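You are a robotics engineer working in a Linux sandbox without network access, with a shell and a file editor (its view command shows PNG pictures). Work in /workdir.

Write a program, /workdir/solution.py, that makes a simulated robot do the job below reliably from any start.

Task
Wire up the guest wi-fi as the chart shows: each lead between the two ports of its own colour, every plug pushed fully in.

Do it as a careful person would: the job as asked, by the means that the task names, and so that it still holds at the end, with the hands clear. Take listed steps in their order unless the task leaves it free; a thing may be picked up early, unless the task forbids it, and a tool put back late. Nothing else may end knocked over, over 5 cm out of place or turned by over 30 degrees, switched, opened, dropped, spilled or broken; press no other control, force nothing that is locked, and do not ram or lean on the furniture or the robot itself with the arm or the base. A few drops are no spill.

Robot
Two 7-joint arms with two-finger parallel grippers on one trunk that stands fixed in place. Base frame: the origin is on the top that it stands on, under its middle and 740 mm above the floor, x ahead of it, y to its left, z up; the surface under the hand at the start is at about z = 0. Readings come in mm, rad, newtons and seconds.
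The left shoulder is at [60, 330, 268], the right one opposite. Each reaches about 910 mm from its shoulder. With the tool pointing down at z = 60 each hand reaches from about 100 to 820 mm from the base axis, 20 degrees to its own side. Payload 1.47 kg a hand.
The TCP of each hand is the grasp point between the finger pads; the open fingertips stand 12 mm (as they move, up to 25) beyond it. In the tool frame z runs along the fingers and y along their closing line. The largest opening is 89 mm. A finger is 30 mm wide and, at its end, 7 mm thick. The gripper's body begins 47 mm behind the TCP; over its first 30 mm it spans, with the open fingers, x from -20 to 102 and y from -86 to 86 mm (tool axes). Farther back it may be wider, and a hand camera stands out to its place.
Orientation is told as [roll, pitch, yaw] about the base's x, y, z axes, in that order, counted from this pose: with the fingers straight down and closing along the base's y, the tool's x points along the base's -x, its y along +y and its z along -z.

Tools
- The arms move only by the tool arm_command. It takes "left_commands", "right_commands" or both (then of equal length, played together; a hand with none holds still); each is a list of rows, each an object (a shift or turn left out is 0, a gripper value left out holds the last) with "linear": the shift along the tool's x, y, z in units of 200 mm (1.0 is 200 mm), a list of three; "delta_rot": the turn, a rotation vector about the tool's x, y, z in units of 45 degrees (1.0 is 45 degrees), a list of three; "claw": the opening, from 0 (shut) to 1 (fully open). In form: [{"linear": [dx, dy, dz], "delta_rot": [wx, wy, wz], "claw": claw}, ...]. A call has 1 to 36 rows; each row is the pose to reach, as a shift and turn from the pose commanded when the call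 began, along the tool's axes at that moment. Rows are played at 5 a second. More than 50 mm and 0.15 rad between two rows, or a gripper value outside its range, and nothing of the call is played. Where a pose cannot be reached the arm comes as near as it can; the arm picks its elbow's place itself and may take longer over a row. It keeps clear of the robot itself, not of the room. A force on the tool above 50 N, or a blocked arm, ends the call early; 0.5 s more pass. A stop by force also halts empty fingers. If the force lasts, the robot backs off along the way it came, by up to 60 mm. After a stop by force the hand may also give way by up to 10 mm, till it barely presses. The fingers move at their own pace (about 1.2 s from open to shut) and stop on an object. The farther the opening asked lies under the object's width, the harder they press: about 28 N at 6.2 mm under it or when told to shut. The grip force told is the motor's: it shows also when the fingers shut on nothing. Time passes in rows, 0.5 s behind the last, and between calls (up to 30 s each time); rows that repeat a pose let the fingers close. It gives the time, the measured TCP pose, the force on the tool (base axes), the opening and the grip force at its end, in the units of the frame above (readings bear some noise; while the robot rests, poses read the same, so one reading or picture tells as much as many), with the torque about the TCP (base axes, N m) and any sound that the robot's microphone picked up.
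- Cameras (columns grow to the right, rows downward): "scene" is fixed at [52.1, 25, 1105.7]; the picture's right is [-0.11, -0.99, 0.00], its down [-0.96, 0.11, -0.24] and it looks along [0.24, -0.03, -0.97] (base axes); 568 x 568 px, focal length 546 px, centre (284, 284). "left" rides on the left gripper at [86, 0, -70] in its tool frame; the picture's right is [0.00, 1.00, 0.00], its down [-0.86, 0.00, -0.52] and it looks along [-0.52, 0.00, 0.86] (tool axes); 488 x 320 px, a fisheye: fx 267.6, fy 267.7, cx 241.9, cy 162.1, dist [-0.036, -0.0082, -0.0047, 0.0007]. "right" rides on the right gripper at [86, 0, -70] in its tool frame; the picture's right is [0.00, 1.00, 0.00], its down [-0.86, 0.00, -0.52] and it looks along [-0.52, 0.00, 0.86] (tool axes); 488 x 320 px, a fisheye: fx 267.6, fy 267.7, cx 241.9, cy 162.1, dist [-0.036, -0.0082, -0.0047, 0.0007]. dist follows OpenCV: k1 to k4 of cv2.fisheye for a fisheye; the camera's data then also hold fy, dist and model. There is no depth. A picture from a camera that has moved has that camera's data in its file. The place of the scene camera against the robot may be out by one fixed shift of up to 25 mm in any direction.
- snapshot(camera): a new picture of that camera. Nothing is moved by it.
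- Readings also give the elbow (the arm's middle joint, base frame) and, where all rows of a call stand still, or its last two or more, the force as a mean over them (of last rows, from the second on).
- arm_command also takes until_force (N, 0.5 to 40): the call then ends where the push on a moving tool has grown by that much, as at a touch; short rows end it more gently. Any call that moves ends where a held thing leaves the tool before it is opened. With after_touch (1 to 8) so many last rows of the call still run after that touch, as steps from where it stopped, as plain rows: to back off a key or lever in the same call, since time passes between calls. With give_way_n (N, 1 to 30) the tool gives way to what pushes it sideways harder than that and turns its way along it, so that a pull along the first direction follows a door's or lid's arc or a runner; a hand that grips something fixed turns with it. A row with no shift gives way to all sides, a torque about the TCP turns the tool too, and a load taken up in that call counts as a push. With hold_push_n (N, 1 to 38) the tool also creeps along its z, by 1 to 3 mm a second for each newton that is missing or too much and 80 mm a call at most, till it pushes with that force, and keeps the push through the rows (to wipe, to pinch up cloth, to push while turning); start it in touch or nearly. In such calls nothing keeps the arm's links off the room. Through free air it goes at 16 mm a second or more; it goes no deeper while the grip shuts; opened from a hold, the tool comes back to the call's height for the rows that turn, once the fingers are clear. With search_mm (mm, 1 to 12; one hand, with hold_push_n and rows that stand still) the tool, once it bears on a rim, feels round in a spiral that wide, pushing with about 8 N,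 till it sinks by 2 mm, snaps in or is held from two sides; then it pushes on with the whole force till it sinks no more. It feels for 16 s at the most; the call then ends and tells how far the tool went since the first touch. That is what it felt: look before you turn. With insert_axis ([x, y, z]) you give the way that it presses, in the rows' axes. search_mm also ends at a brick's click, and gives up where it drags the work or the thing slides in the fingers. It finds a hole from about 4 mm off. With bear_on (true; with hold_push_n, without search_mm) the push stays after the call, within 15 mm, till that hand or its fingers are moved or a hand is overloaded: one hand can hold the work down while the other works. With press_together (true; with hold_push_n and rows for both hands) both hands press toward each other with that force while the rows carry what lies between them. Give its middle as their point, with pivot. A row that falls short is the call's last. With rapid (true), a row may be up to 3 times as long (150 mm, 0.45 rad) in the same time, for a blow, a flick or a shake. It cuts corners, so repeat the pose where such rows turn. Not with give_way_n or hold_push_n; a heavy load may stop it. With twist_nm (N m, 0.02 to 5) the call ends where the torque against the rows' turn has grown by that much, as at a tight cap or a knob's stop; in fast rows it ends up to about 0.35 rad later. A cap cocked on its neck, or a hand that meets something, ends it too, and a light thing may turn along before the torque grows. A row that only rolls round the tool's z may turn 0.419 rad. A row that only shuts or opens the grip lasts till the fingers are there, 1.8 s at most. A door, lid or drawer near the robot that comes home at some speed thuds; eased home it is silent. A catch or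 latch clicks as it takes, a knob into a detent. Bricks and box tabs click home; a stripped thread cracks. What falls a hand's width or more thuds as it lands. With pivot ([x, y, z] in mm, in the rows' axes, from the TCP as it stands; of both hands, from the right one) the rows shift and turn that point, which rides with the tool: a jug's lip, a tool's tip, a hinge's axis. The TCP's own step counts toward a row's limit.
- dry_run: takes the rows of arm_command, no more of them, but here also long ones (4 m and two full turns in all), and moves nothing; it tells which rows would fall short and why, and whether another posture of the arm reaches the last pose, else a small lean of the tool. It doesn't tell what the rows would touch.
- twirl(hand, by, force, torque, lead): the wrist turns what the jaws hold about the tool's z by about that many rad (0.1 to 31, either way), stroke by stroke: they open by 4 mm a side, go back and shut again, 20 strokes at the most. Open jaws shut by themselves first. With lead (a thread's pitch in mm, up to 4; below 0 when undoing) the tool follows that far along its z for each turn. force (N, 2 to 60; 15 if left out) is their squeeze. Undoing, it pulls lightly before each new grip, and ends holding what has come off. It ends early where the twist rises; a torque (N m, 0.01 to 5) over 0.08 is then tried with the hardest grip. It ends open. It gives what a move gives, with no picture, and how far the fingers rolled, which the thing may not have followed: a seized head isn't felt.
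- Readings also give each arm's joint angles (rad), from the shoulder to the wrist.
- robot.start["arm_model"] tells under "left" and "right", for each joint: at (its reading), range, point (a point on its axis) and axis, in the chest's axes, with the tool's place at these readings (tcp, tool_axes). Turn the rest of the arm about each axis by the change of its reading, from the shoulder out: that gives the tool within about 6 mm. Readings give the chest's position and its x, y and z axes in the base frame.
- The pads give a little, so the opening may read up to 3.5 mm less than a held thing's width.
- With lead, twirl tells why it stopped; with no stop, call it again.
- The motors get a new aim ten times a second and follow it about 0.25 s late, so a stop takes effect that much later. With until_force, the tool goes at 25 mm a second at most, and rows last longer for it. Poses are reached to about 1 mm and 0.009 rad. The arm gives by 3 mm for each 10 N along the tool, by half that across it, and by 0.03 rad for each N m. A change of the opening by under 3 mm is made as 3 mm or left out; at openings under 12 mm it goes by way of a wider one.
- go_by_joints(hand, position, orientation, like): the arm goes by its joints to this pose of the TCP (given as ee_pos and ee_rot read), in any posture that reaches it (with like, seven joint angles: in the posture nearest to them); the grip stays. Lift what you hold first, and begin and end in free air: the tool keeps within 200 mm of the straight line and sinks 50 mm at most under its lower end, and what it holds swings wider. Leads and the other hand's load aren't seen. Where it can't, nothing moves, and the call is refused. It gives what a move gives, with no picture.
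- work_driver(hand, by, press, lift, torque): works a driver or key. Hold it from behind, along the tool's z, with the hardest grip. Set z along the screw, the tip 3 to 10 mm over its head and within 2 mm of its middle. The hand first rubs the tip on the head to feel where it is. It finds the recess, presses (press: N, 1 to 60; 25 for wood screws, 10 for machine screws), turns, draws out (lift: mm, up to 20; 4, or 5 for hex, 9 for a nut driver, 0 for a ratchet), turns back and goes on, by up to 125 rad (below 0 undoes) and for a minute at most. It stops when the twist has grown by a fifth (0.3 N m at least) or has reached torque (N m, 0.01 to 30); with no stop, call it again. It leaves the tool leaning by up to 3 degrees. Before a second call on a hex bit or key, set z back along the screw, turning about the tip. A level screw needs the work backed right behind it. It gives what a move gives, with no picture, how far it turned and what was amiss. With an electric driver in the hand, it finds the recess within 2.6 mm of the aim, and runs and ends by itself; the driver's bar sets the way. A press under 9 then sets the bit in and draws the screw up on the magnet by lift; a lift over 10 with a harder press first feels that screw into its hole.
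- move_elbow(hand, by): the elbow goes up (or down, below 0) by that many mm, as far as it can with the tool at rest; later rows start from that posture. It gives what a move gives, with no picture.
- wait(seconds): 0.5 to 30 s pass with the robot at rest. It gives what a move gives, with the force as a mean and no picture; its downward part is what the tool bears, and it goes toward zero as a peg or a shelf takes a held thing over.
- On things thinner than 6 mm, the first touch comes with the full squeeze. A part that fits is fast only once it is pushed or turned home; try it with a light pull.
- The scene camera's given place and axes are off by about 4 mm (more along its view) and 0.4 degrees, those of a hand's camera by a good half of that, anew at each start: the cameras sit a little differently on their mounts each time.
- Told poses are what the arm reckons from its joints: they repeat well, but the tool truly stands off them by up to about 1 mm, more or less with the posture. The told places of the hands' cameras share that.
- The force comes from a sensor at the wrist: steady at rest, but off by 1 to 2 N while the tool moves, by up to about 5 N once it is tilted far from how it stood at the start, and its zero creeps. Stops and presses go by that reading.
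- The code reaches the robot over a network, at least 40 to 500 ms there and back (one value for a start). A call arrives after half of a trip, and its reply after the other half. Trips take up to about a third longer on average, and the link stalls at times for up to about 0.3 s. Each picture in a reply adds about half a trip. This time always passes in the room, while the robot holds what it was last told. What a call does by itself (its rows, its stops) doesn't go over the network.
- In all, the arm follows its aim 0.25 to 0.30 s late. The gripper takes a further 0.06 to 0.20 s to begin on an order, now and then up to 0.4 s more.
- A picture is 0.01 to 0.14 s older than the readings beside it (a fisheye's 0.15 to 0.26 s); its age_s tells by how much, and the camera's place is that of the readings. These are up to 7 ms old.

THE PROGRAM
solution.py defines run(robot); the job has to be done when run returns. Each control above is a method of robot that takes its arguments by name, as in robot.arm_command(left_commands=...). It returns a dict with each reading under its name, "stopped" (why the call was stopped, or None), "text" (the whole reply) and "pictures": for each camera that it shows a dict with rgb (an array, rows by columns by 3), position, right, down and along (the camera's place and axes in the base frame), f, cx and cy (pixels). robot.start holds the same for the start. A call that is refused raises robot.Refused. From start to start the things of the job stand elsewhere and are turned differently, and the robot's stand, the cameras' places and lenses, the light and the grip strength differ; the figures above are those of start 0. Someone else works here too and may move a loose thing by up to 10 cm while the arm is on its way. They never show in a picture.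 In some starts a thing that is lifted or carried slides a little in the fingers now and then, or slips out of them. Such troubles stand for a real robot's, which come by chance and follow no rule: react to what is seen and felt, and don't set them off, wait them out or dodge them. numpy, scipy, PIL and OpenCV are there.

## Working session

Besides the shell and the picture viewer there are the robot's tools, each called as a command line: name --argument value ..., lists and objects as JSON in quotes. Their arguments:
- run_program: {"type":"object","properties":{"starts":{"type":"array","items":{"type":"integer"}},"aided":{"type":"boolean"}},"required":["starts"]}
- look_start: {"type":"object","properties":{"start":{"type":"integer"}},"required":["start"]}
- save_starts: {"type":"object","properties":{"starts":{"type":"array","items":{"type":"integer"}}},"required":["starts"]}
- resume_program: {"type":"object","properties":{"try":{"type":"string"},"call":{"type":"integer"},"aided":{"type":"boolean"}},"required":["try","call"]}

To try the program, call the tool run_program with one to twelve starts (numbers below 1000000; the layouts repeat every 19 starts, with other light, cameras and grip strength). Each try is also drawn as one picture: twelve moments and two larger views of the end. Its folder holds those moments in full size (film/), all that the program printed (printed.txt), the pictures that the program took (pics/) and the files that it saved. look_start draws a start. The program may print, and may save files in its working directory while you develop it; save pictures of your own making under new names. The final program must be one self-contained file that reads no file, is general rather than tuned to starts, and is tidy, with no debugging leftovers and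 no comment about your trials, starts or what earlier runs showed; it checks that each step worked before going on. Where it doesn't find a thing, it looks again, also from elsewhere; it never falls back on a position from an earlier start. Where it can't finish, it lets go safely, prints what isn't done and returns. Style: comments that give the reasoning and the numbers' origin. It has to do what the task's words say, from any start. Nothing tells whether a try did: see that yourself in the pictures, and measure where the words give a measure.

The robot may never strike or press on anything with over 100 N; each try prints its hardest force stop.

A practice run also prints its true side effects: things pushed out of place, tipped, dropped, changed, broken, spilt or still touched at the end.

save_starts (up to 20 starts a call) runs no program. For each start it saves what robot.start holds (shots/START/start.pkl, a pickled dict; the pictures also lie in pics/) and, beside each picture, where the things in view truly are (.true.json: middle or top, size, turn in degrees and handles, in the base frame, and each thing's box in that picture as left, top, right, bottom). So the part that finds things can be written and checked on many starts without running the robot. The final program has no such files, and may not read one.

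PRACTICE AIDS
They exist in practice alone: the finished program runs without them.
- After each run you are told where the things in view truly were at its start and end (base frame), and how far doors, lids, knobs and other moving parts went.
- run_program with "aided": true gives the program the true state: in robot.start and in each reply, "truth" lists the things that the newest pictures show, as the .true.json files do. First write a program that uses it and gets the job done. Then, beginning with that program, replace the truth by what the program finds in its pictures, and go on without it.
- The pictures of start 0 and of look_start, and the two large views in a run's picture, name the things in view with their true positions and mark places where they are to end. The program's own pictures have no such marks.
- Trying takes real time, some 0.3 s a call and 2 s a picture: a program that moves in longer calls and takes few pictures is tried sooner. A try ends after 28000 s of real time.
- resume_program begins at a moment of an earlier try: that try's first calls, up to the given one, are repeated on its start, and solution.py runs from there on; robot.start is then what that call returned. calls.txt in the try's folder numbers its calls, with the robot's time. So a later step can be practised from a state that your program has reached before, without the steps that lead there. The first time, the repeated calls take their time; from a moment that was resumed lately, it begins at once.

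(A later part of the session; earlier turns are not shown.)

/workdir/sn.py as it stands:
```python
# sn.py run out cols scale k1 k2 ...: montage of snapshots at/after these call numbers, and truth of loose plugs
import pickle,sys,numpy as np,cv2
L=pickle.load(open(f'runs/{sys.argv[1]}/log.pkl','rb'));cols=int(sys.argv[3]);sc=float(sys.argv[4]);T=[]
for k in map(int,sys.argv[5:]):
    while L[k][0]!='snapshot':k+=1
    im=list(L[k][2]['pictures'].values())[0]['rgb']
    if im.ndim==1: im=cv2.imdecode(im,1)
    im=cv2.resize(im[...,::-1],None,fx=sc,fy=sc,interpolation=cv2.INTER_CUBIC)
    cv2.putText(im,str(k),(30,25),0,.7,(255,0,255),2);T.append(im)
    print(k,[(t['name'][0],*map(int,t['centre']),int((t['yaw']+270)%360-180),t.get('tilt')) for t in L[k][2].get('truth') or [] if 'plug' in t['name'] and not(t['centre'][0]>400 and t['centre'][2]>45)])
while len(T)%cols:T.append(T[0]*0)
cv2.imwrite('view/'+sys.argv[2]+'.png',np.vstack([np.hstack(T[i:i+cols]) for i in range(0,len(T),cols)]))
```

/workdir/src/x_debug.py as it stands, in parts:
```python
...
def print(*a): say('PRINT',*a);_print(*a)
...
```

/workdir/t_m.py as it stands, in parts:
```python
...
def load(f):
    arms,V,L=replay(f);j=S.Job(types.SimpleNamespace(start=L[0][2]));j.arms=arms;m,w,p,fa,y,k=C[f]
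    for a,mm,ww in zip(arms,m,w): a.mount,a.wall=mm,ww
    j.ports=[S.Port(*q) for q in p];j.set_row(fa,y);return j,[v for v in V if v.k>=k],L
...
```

run_program --starts '[1,3,4,8,9,17]' --aided true

```text
start 1: the program ran to its end; ended at 986 s after 500 calls; force stops 0; side effects: none; picture: runs/011_start1/film.png
truly, at the start (base frame, mm): green lead middle [222.0, 155.0, 3.0]; green plug middle [315.0, 222.0, 7.0], turned -85.0 degrees; green plug middle [325.0, 103.0, 7.0], turned -85.0 degrees; yellow lead middle [198.0, 104.0, 4.0]; yellow plug middle [308.0, 140.0, 7.0], turned -103.0 degrees; yellow plug middle [280.0, 24.0, 7.0], turned -104.0 degrees; blue lead middle [249.0, -138.0, 3.0]; blue plug middle [300.0, -23.0, 7.0], turned -58.0 degrees; blue plug middle [374.0, -142.0, 7.0], turned -58.0 degrees; red lead middle [158.0, -185.0, 3.0]; red plug middle [272.0, -113.0, 6.0], turned -94.0 degrees; red plug middle [260.0, -273.0, 6.0], turned -94.0 degrees; white lead middle [154.0, -495.0, 3.0]; white plug middle [242.0, -414.0, 5.0], turned -80.0 degrees; white plug middle [265.0, -542.0, 5.0], turned -80.0 degrees
truly, at the end (base frame, mm): green lead middle [314.0, 226.0, 25.0]; green plug middle [408.0, 280.0, 50.0], turned -90.0 degrees; green plug middle [408.0, 180.0, 50.0], turned -90.0 degrees; yellow lead middle [311.0, 50.0, 31.0]; yellow plug middle [408.0, 100.0, 50.0], turned -90.0 degrees; yellow plug middle [408.0, 0.0, 50.0], turned -90.0 degrees; blue lead middle [310.0, -155.0, 27.0]; blue plug middle [408.0, -75.0, 50.0], turned -90.0 degrees; blue plug middle [408.0, -235.0, 50.0], turned -90.0 degrees; red lead middle [313.0, -269.0, 30.0]; red plug middle [407.0, -145.0, 50.0], turned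 -90.0 degrees; red plug middle [406.0, -395.0, 49.0], turned -90.0 degrees; white lead middle [313.0, -385.0, 28.0]; white plug middle [406.0, -295.0, 50.0], turned -90.0 degrees; white plug middle [406.0, -475.0, 50.0], turned -90.0 degrees
yellow plug: it would not go into the yellow network port at y = -0
red plug: it looked different each time
red plug: it looked different each time
red plug: it looked different each time
red plug: it looked different each time
red plug: it looked different each time
red plug: the fingers met something on their way down
All five leads are plugged in.

start 3: the program ran to its end; ended at 695 s after 401 calls; force stops 0; side effects: none; picture: runs/011_start3/film.png
truly, at the start (base frame, mm): green lead middle [128.0, 126.0, 3.0]; green plug middle [222.0, 191.0, 7.0], turned -86.0 degrees; green plug middle [230.0, 72.0, 7.0], turned -86.0 degrees; yellow lead middle [260.0, 44.0, 4.0]; yellow plug middle [373.0, 42.0, 7.0], turned -120.0 degrees; yellow plug middle [313.0, -62.0, 7.0], turned -120.0 degrees; blue lead middle [240.0, -73.0, 3.0]; blue plug middle [353.0, -19.0, 7.0], turned -98.0 degrees; blue plug middle [332.0, -157.0, 7.0], turned -98.0 degrees; red lead middle [253.0, -283.0, 3.0]; red plug middle [357.0, -196.0, 6.0], turned -86.0 degrees; red plug middle [367.0, -356.0, 6.0], turned -86.0 degrees; white lead middle [215.0, -516.0, 3.0]; white plug middle [301.0, -433.0, 5.0], turned -79.0 degrees; white plug middle [327.0, -560.0, 5.0], turned -79.0 degrees
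truly, at the end (base frame, mm): green lead middle [262.0, 167.0, 18.0]; green plug middle [232.0, 274.0, 7.0], turned -27.0 degrees; green plug middle [408.0, 180.0, 50.0], turned -90.0 degrees; yellow lead middle [310.0, 55.0, 32.0]; yellow plug middle [408.0, 100.0, 50.0], turned -90.0 degrees; yellow plug middle [408.0, 0.0, 50.0], turned -88.0 degrees; blue lead middle [310.0, -155.0, 25.0]; blue plug middle [408.0, -75.0, 50.0], turned -90.0 degrees; blue plug middle [408.0, -235.0, 50.0], turned -91.0 degrees; red lead middle [314.0, -269.0, 30.0]; red plug middle [407.0, -145.0, 50.0], turned -90.0 degrees; red plug middle [407.0, -395.0, 50.0], turned -90.0 degrees; white lead middle [312.0, -384.0, 31.0]; white plug middle [406.0, -295.0, 50.0], turned -90.0 degrees; white plug middle [406.0, -475.0, 50.0], turned -91.0 degrees
green plug: it was not to be seen where it had been
green plug: it was not to be seen where it had been
green plug: it was not to be seen where it had been
green plug: it was not to be seen where it had been
green plug: it was not to be seen where it had been
green plug: it was not to be seen where it had been
green plug: it was not to be seen where it had been
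green plug: it was not to be seen where it had been
green plug: it was not to be seen where it had been
green plug: it was not to be seen where it had been
green plug: it was not to be seen where it had been
green plug: it was not to be seen where it had been
green plug: it was not to be seen where it had been
green plug: it was not to be seen where it had been
green plug: it was not to be seen where it had been
green plug: it was not to be seen where it had been
green plug: it was not to be seen where it had been
green plug: it was not to be seen where it had been
green plug: it was not to be seen where it had been
green plug: it was not to be seen where it had been
green plug: it was not to be seen where it had been
green plug: it was not to be seen where it had been
green plug: it was not to be seen where it had been
green plug: it was not to be seen where it had been
green plug: it was not to be seen where it had been
green plug: it was not to be seen where it had been
green plug: it was not to be seen where it had been
green plug: it was not to be seen where it had been
green plug: it was not to be seen where it had been
green plug: it was not to be seen where it had been
green plug: it was not to be seen where it had been
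green plug: it was not to be seen where it had been
green plug: it was not to be seen where it had been
green plug: it was not to be seen where it had been
green plug: it was not to be seen where it had been
green plug: it was not to be seen where it had been
green plug: it was not to be seen where it had been
green plug: it was not to be seen where it had been
green plug: it was not to be seen where it had been
green plug: it was not to be seen where it had been
green plug: it was not to be seen where it had been
green plug: it was not to be seen where it had been
green plug: it was not to be seen where it had been
Stopped early: too many attempts failed.
Not done: the green network port at y = 280 has no plug in it.

start 4: the program ran to its end; ended at 742 s after 383 calls; force stops 0; side effects: none; picture: runs/011_start4/film.png
truly, at the start (base frame, mm): green lead middle [258.0, 230.0, 3.0]; green plug middle [340.0, 310.0, 7.0], turned -77.0 degrees; green plug middle [368.0, 194.0, 7.0], turned -77.0 degrees; yellow lead middle [192.0, 193.0, 4.0]; yellow plug middle [288.0, 257.0, 7.0], turned -88.0 degrees; yellow plug middle [293.0, 137.0, 7.0], turned -87.0 degrees; blue lead middle [253.0, 74.0, 7.0]; blue plug middle [365.0, 136.0, 7.0], turned -97.0 degrees; blue plug middle [348.0, -3.0, 7.0], turned -97.0 degrees; red lead middle [154.0, -57.0, 3.0]; red plug middle [270.0, 13.0, 6.0], turned -95.0 degrees; red plug middle [255.0, -147.0, 6.0], turned -95.0 degrees; white lead middle [253.0, -303.0, 3.0]; white plug middle [373.0, -310.0, 5.0], turned -126.0 degrees; white plug middle [297.0, -415.0, 5.0], turned -126.0 degrees
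truly, at the end (base frame, mm): green lead middle [312.0, 327.0, 32.0]; green plug middle [408.0, 380.0, 50.0], turned -91.0 degrees; green plug middle [408.0, 280.0, 50.0], turned -90.0 degrees; yellow lead middle [311.0, 150.0, 32.0]; yellow plug middle [408.0, 200.0, 50.0], turned -90.0 degrees; yellow plug middle [408.0, 100.0, 50.0], turned -89.0 degrees; blue lead middle [310.0, -58.0, 33.0]; blue plug middle [408.0, 25.0, 50.0], turned -89.0 degrees; blue plug middle [408.0, -135.0, 50.0], turned -91.0 degrees; red lead middle [314.0, -170.0, 30.0]; red plug middle [407.0, -45.0, 50.0], turned -90.0 degrees; red plug middle [407.0, -295.0, 50.0], turned -90.0 degrees; white lead middle [313.0, -284.0, 28.0]; white plug middle [406.0, -195.0, 50.0], turned -90.0 degrees; white plug middle [406.0, -375.0, 50.0], turned -91.0 degrees
red plug: it was held back on its way
blue plug: the left arm took another posture than planned
yellow plug: it would not go into the yellow network port at y = 200
All five leads are plugged in.

start 8: the program ran to its end; ended at 685 s after 350 calls; force stops 0; side effects: none; picture: runs/011_start8/film.png
truly, at the start (base frame, mm): green lead middle [232.0, 412.0, 3.0]; green plug middle [347.0, 412.0, 7.0], turned -122.0 degrees; green plug middle [282.0, 307.0, 7.0], turned -123.0 degrees; yellow lead middle [233.0, 262.0, 3.0]; yellow plug middle [293.0, 360.0, 7.0], turned -63.0 degrees; yellow plug middle [348.0, 254.0, 7.0], turned -63.0 degrees; blue lead middle [254.0, 59.0, 3.0]; blue plug middle [372.0, 103.0, 7.0], turned -103.0 degrees; blue plug middle [339.0, -33.0, 7.0], turned -103.0 degrees; red lead middle [233.0, -58.0, 4.0]; red plug middle [311.0, 67.0, 6.0], turned -79.0 degrees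; red plug middle [342.0, -90.0, 6.0], turned -79.0 degrees; white lead middle [160.0, -194.0, 3.0]; white plug middle [244.0, -108.0, 5.0], turned -77.0 degrees; white plug middle [274.0, -235.0, 5.0], turned -77.0 degrees
truly, at the end (base frame, mm): green lead middle [311.0, 433.0, 32.0]; green plug middle [408.0, 480.0, 50.0], turned -90.0 degrees; green plug middle [408.0, 380.0, 50.0], turned -92.0 degrees; yellow lead middle [311.0, 250.0, 32.0]; yellow plug middle [408.0, 300.0, 50.0], turned -90.0 degrees; yellow plug middle [408.0, 200.0, 50.0], turned -89.0 degrees; blue lead middle [310.0, 45.0, 26.0]; blue plug middle [408.0, 125.0, 50.0], turned -90.0 degrees; blue plug middle [408.0, -35.0, 50.0], turned -90.0 degrees; red lead middle [318.0, -83.0, 31.0]; red plug middle [407.0, 55.0, 50.0], turned -90.0 degrees; red plug middle [407.0, -195.0, 50.0], turned -91.0 degrees; white lead middle [312.0, -184.0, 31.0]; white plug middle [406.0, -95.0, 50.0], turned -90.0 degrees; white plug middle [406.0, -275.0, 50.0], turned -90.0 degrees
blue plug: it would not go into the blue network port at y = -35
green plug: it was not to be seen where it had been
All five leads are plugged in.

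start 9: the program ran to its end; ended at 528 s after 282 calls; force stops 0; side effects: none; picture: runs/011_start9/film.png
truly, at the start (base frame, mm): green lead middle [221.0, 401.0, 3.0]; green plug middle [325.0, 451.0, 7.0], turned -95.0 degrees; green plug middle [314.0, 332.0, 7.0], turned -95.0 degrees; yellow lead middle [147.0, 58.0, 4.0]; yellow plug middle [222.0, 145.0, 7.0], turned -72.0 degrees; yellow plug middle [260.0, 30.0, 7.0], turned -73.0 degrees; blue lead middle [206.0, 58.0, 3.0]; blue plug middle [321.0, 110.0, 7.0], turned -100.0 degrees; blue plug middle [296.0, -28.0, 7.0], turned -99.0 degrees; red lead middle [236.0, -224.0, 4.0]; red plug middle [305.0, -123.0, 6.0], turned -65.0 degrees; red plug middle [373.0, -268.0, 6.0], turned -65.0 degrees; white lead middle [220.0, -202.0, 3.0]; white plug middle [340.0, -194.0, 5.0], turned -119.0 degrees; white plug middle [277.0, -308.0, 5.0], turned -119.0 degrees
truly, at the end (base frame, mm): green lead middle [311.0, 330.0, 31.0]; green plug middle [408.0, 380.0, 50.0], turned -90.0 degrees; green plug middle [408.0, 280.0, 50.0], turned -90.0 degrees; yellow lead middle [311.0, 150.0, 33.0]; yellow plug middle [408.0, 200.0, 50.0], turned -90.0 degrees; yellow plug middle [408.0, 100.0, 50.0], turned -90.0 degrees; blue lead middle [308.0, -55.0, 31.0]; blue plug middle [408.0, 25.0, 50.0], turned -90.0 degrees; blue plug middle [408.0, -135.0, 50.0], turned -90.0 degrees; red lead middle [316.0, -160.0, 31.0]; red plug middle [407.0, -45.0, 50.0], turned -90.0 degrees; red plug middle [407.0, -295.0, 50.0], turned -91.0 degrees; white lead middle [314.0, -282.0, 25.0]; white plug middle [405.0, -195.0, 49.0], turned -91.0 degrees; white plug middle [406.0, -375.0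, 50.0], turned -90.0 degrees
All five leads are plugged in.

start 17: the program ran to its end; ended at 819 s after 416 calls; force stops 1, the hardest at 62 N; side effects: none; picture: runs/011_start17/film.png
truly, at the start (base frame, mm): green lead middle [245.0, 166.0, 3.0]; green plug middle [356.0, 194.0, 7.0], turned -107.0 degrees; green plug middle [322.0, 80.0, 7.0], turned -107.0 degrees; yellow lead middle [154.0, -59.0, 3.0]; yellow plug middle [211.0, 41.0, 7.0], turned -61.0 degrees; yellow plug middle [269.0, -65.0, 7.0], turned -61.0 degrees; blue lead middle [242.0, -8.0, 3.0]; blue plug middle [365.0, 11.0, 7.0], turned -115.0 degrees; blue plug middle [305.0, -116.0, 7.0], turned -115.0 degrees; red lead middle [252.0, -288.0, 3.0]; red plug middle [350.0, -195.0, 6.0], turned -83.0 degrees; red plug middle [370.0, -354.0, 6.0], turned -83.0 degrees; white lead middle [129.0, -493.0, 3.0]; white plug middle [175.0, -382.0, 5.0], turned -55.0 degrees; white plug middle [250.0, -488.0, 5.0], turned -55.0 degrees
truly, at the end (base frame, mm): green lead middle [311.0, 230.0, 32.0]; green plug middle [408.0, 280.0, 50.0], turned -90.0 degrees; green plug middle [408.0, 180.0, 50.0], turned -90.0 degrees; yellow lead middle [311.0, 51.0, 32.0]; yellow plug middle [408.0, 100.0, 50.0], turned -90.0 degrees; yellow plug middle [408.0, 0.0, 50.0], turned -90.0 degrees; blue lead middle [312.0, -130.0, 51.0]; blue plug middle [407.0, -74.0, 50.0], turned -93.0 degrees; blue plug middle [408.0, -235.0, 50.0], turned -92.0 degrees; red lead middle [314.0, -269.0, 28.0]; red plug middle [407.0, -145.0, 50.0], turned -90.0 degrees; red plug middle [407.0, -395.0, 50.0], turned -91.0 degrees; white lead middle [245.0, -489.0, 17.0]; white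 plug middle [178.0, -376.0, 5.0], turned -12.0 degrees; white plug middle [406.0, -475.0, 50.0], turned -90.0 degrees
yellow plug: it was held back on its way
white plug: it was not to be seen where it had been
white plug: it was not to be seen where it had been
Stopped early: no loose plug is left within reach.
Not done: the white usb-c port at y = -295 has no plug in it.
```

```bash
cd /workdir && cat > nt.sh <<'E'
#!/bin/bash
# nt.sh run [from] [to]: compact notes
grep -v "press \|relaxed\|heard: snap'\]\|ERR\| seat \| level \| ports \|picked w" runs/$1/notes.txt | awk -v a=${2:-0} -v b=${3:-99999} '$1>=a && $1<=b {$2="";print}' | sed 's/network/n/;s/barrel/b/;s/choose [0-9.]*s //;s/False/F/;s/True/T/;s/\.0,/,/g;s/  */ /g;s/\[ /[/g;s/\. / /g;s/\.\]/]/g;s/open \([0-9]*\)\.[0-9] /o\1 /;s/left /L /;s/right /R /;s/stopped in row//;s/the force on the tool changed.*/touch/;s/, /,/g' | cut -c1-${W:-150}
E
./nt.sh 011_start3 150 262; echo; ./nt.sh 011_start17 0 999 | grep -v fresh | tail -42
```

```text
156 L green n [235 73] yaw 6 sc 0.92 (21,4.8,0,T) o28 gc 3.0 cost 6.9 plan 2.0 IN 180
160 L green n [236 73] yaw 4 sc 0.93 (21,4.8,0,T) o28 gc 3.0 cost 4.9 plan 0.0 IN 180 fresh
178 search [('g',235,281,0.97),('y',378,41,0.89),('y',299,-74,0.87),('b',324,-111,0.89)]
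178 R yellow n [378 41] yaw -31 sc 0.89 (21,1.3,0,F) o28 gc 0.0 cost 3.6 plan 0.0 IN 100
181 R yellow n [379 38] yaw -30 sc 0.93 (21,1.3,0,F) o28 gc 0.0 cost 1.9 plan 0.0 IN 100 fresh
194 FEEL [-2 0.1 0.4] F [-1.4 2.3 -0.8] rot [3 1 6] w 14.7
195 # ['the R tool went since the first touch: [1.1,0.6,1.4]',' 1 (right hand): it sank and bears again,or is held from two sides; the commanded pose 
204 FEEL [1 0.5 1.1] F [-2.4 1.4 -0.1] rot [-7 61 -8] w 15.2
205 # ['the R tool went since the first touch: [1,-0.1,0.8]',' 1 (right hand): it sank and bears again,or is held from two sides; the commanded pose i
219 R yellow n [299 -77] yaw -48 sc 0.90 (21,1.3,0,F) o28 gc 0.0 cost 2.1 plan 0.0 IN -0
221 R yellow n [301 -78] yaw -47 sc 0.93 (21,1.3,0,F) o28 gc 0.0 cost 6.1 plan 0.0 SLIDE[293 4] fresh
221 R yellow n [301 -78] yaw -47 sc 0.93 (21,1.3,0,F) o28 gc 0.0 cost 7.6 plan 0.0 SLIDE[293 4] fresh
230 R blue n [325 -112] yaw 6 sc 0.96 (21,1.3,0,F) o28 gc 0.0 cost 1.7 plan 0.0 IN -75
232 R blue n [325 -111] yaw 6 sc 1.00 (21,1.3,0,F) o28 gc 0.0 cost 0.1 plan 0.0 IN -75 fresh
247 R yellow n [308 -15] yaw -38 sc 0.92 (21,1.3,0,F) o28 gc 0.0 cost 1.9 plan 0.0 IN -0
249 R yellow n [311 -15] yaw -37 sc 0.96 (21,1.3,0,F) o28 gc 0.0 cost 0.3 plan 0.0 IN -0 fresh
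262 FEEL [-3.2 0.2 0.5] F [-2.6 -0.1 0.2] rot [-0 5 3] w 14.7

180 L yellow n [216 44] yaw 28 sc 0.98 (21,1.3,0,F) o28 gc 0.0 cost 3.4 plan 0.0 IN 100
199 R yellow n [289 -144] yaw -49 sc 0.87 (3,1.3,0,F) o28 gc 6.5 cost 8.8 plan 0.0 MOVE[319 -4]
204 # [" 2 (R hand): touch
207 # [" 10 (R hand): touch
207 PRINT yellow plug: it was held back on its way
209 # [" 1 (R hand): touch
213 # [' 4 (R hand): the force on the tool passed its limit at 62 N (the readings are from after the stop); the commanded pose is now the measured one
220 search [('g',365,230,0.98),('y',328,-41,0.99),('w',180,-367,0.95)]
220 R yellow n [328 -41] yaw -31 sc 0.99 (21,1.3,0,F) o20 gc 1.4 cost 3.0 plan 0.0 IN 0
238 L green n [364 231] yaw -18 sc 0.94 (21,1.3,0,F) o28 gc 0.0 cost 8.4 plan 7.3 MOVE[302 315]
255 L green n [327 293] yaw 20 sc 0.99 (30,1.3,0,T) o28 gc 5.0 cost 9.7 plan 0.0 MOVE[292 255]
262 # [" 2 (L hand): touch
266 L green n [329 267] yaw 14 sc 0.99 (21,1.3,0,F) o28 gc 0.0 cost 11.1 plan 5.6 MOVE[302 298]
278 L green n [325 307] yaw 26 sc 0.99 (21,1.3,0,F) o28 gc 0.0 cost 11.1 plan 0.0 MOVE[303 263]
289 L green n [323 271] yaw 18 sc 0.99 (21,1.3,0,T) o28 gc 0.0 cost 2.0 plan 1.3 IN 280
308 choose: none 1.3s
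311 search [('w',179,-369,0.95)]
311 choose: none 1.4s
321 search [('w',424,-85,0.48)]
321 choose: none 0.0s
334 search [('w',397,-7,0.4)]
334 R white usb-c [397 -7] yaw -5 sc 0.40 (46,1.3,0,F) o23 gc 6.5 cost 36.7 plan 0.0 SLIDE[316 -35]
336 PRINT white plug: it was not to be seen where it had been
353 search [('w',420,86,0.41)]
353 choose: none 0.0s
355 search [('w',182,-368,0.97)]
355 choose: none 1.4s
364 search [('w',395,-5,0.46)]
364 R white usb-c [395 -5] yaw 1 sc 0.46 (46,1.3,-0.25,T) o23 gc 7.0 cost 40.4 plan 0.0 SLIDE[298 -56]
366 PRINT white plug: it was not to be seen where it had been
379 search []
379 choose: none 0.0s
392 search [('w',409,92,0.42)]
392 choose: none 0.0s
394 search [('w',182,-369,0.95)]
394 choose: none 1.4s
403 search [('w',423,-89,0.5)]
403 choose: none 0.0s
416 search []
416 choose: none 0.0s
416 PRINT Stopped early: no loose plug is L within reach.
416 PRINT Not done: the white usb-c port at y = -295 has no plug in it.
```

```bash
cd /workdir && python3 sn.py 011_start17 a 3 0.9 198 201 218 237 254 307 | cut -c1-200; awk '$1>=199 && $1<=216' runs/011_start17/notes.txt | cut -c1-330; python3 - <<'E'
import pickle,numpy as np
L=pickle.load(open('/workdir/runs/011_start17/log.pkl','rb'))
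for k in range(204,217):
    n,kw,o=L[k];print(k,n,o.get('right_ee_pos'),o.get('right_wrist_force'),o.get('right_width'))
E
```

```text
199 [('g', 359, 232, 7, -21, 90), ('y', 284, -140, 7, -48, 90), ('w', 178, -376, 5, 78, 90)]
202 [('g', 359, 232, 7, -21, 90), ('y', 284, -140, 7, -48, 90), ('w', 178, -376, 5, 78, 90)]
220 [('g', 359, 232, 7, -21, 90), ('y', 323, -38, 7, -31, 90), ('w', 178, -376, 5, 78, 90)]
238 [('g', 359, 232, 7, -21, 90), ('w', 178, -376, 5, 78, 90)]
255 [('g', 322, 290, 7, 20, 90), ('w', 178, -376, 5, 78, 90)]
308 [('w', 178, -376, 5, 78, 90)]
199 396 choose 4.9s right yellow network [ 289. -144.] yaw -49 sc 0.87 (3.0, 1.3, 0.0, False) open 28.0 gc 6.5 cost 8.8 plan 0.0 MOVE[319.  -4.] 
202 412 choose 0.3s right yellow network [ 289. -145.] yaw -48 sc 0.91 (-4.0, 1.3, 0.0, False) open 28.0 gc 6.4 cost 7.0 plan 0.0 MOVE[326.  -5.] fresh
203 414   ERR right network False along 1.7 side 0.4 yaw 0.0 z 7.0 tilt 90 [15.0, 13.0, 39.0]
204 417     # ["stopped in row 2 (right hand): the force on the tool changed by as much as was asked; the commanded pose now lies on the row's line, as far along as the tool got"]
206 420   picked w 15.6 dz 3.4
207 429     # ["stopped in row 10 (right hand): the force on the tool changed by as much as was asked; the commanded pose now lies on the row's line, as far along as the tool got"]
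207 429 PRINT yellow plug: it was held back on its way
209 432     # ["stopped in row 1 (right hand): the force on the tool changed by as much as was asked; the commanded pose now lies on the row's line, as far along as the tool got"]
213 438     # ['stopped in row 4 (right hand): the force on the tool passed its limit at 62 N (the readings are from after the stop); the commanded pose is now the measured one']
204 arm_command [292.6, -148.3, 28.3] [-0.4, 0.0, 2.9] 29.3
205 arm_command [292.1, -148.2, 29.1] [-0.1, 0.9, 0.3] 29.3
206 arm_command [292.2, -148.2, 29.5] [0.4, 0.7, 1.2] 15.6
207 arm_command [325.1, -32.2, 93.6] [3.3, -4.2, -1.6] 15.2
208 arm_command [304.0, -39.9, 92.1] [26.0, -17.9, -5.7] 15.2
209 arm_command [308.7, -39.8, 79.0] [8.6, -6.3, -0.5] 15.2
210 arm_command [311.8, -40.8, 79.4] [3.0, -2.2, -0.4] 27.9
211 arm_command [310.7, -46.1, 122.3] [16.5, -10.6, -12.2] 26.8
212 arm_command [310.8, -45.9, 122.4] [16.4, -10.5, -12.0] 26.8
213 arm_command [336.0, -60.9, 153.2] [10.4, -7.1, -15.5] 27.3
214 arm_command [338.1, -265.6, 191.7] [0.2, 0.5, -0.1] 24.4
215 arm_command [340.8, -269.5, 190.5] [0.0, 0.7, -0.3] 24.4
216 arm_command [340.9, -269.5, 190.6] [-0.1, 0.6, -0.3] 24.4
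```

View /workdir/view/a.png

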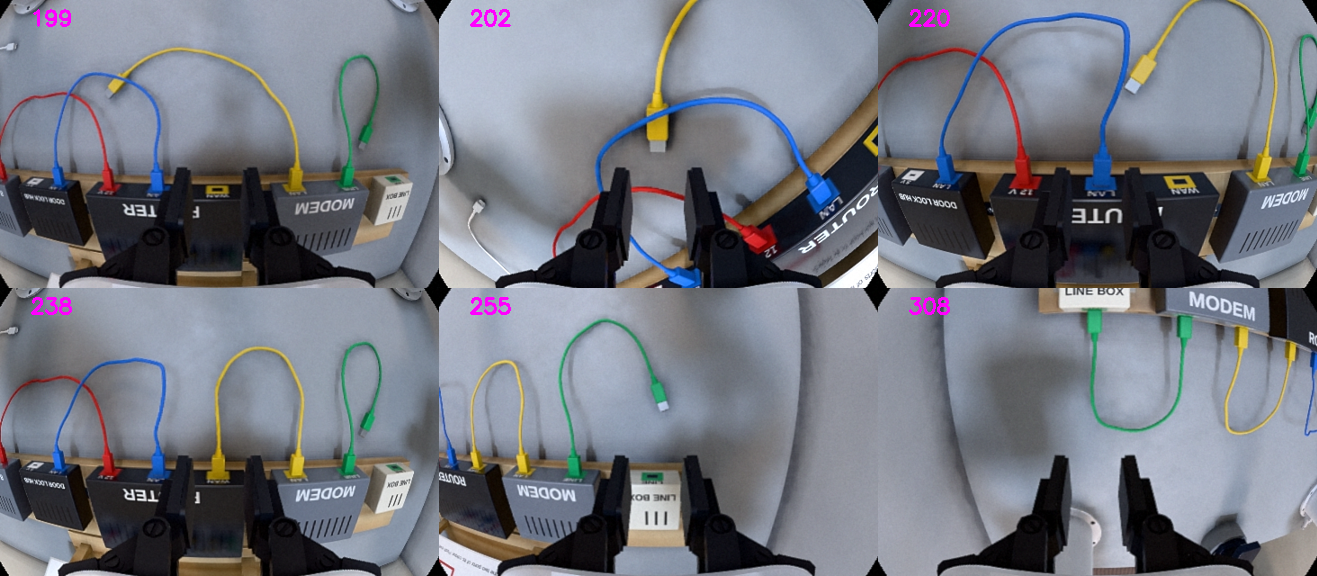

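```bash
cd /workdir && ./nt.sh 011_start3 275 300 | head -8; ./nt.sh 011_start1 | grep -B7 -m1 "different each"; ./nt.sh 011_start4 | grep -B3 -A1 "held back\|another post"; for s in 3 ; do python3 sn.py 011_start3 a 3 0.9 280 290 300 >/dev/null; done; k=$(grep -m1 "different each" runs/011_start1/notes.txt | cut -d' ' -f1); python3 sn.py 011_start1 b 3 0.9 $((k-6)) $((k-3)) $k | tail -1; python3 -c "
import cv2,numpy as np
cv2.imwrite('view/a.png',np.vstack([cv2.imread('view/a.png'),cv2.imread('view/b.png')]))"
```

```text
287 choose: none 1.4s
331 R red b [320 -366] yaw -30 sc 0.87 (-4,1.3,0,F) o25 gc 6.0 cost 11.9 plan 2.2 MOVE[326 -270]
331 R red b [320 -366] yaw -30 sc 0.87 (-4,1.3,0,F) o25 gc 6.0 cost 11.9 plan 2.2 MOVE[326 -270]
335 R red b [321 -369] yaw -29 sc 0.91 (21,1.3,0,T) o25 gc 0.0 cost 1.9 plan 0.0 IN -395
337 R red b [319 -366] yaw -29 sc 0.90 (-4,1.3,0,F) o25 gc 6.0 cost 11.9 plan 2.4 MOVE[326 -270]
341 R red b [321 -369] yaw -29 sc 0.92 (21,1.3,0,T) o25 gc 0.0 cost 2.4 plan 2.2 IN -395
345 R red b [320 -366] yaw -30 sc 0.88 (-4,1.3,0,F) o25 gc 6.0 cost 11.9 plan 2.2 MOVE[326 -270]
349 R red b [321 -369] yaw -29 sc 0.89 (21,1.3,0,T) o25 gc 0.0 cost 1.9 plan 0.0 IN -395
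349 PRINT red plug: it looked different each time
40 R red b [277 10] yaw -13 sc 0.78 (21,1.3,0,F) o25 gc 0.0 cost 3.7 plan 0.0 IN -45
42 R red b [279 12] yaw -5 sc 0.93 (21,4.8,0,F) o25 gc 3.0 cost 4.8 plan 0.0 IN -45 fresh
46 # [" 4 (R hand): touch
46 PRINT red plug: it was held back on its way
52 R blue n [352 -14] yaw -16 sc 0.99 (21,1.3,0,F) o28 gc 0.0 cost 4.9 plan 0.0 IN -135
54 R blue n [352 -13] yaw -15 sc 1.00 (21,1.3,0,F) o28 gc 0.0 cost 3.4 plan 0.0 IN -135 fresh
70 L blue n [358 116] yaw 46 sc 0.99 (21,1.3,0,F) o28 gc 0.0 cost 5.7 plan 3.0 MOVE[301 30]
72 PRINT blue plug: the L arm took another posture than planned
72 R white usb-a [304 -420] yaw -35 sc 0.98 (21,1.3,0,T) o30 gc 0.0 cost 6.2 plan 3.6 IN -375
349 [('r', 313, -364, 6, -29, 87)]
```

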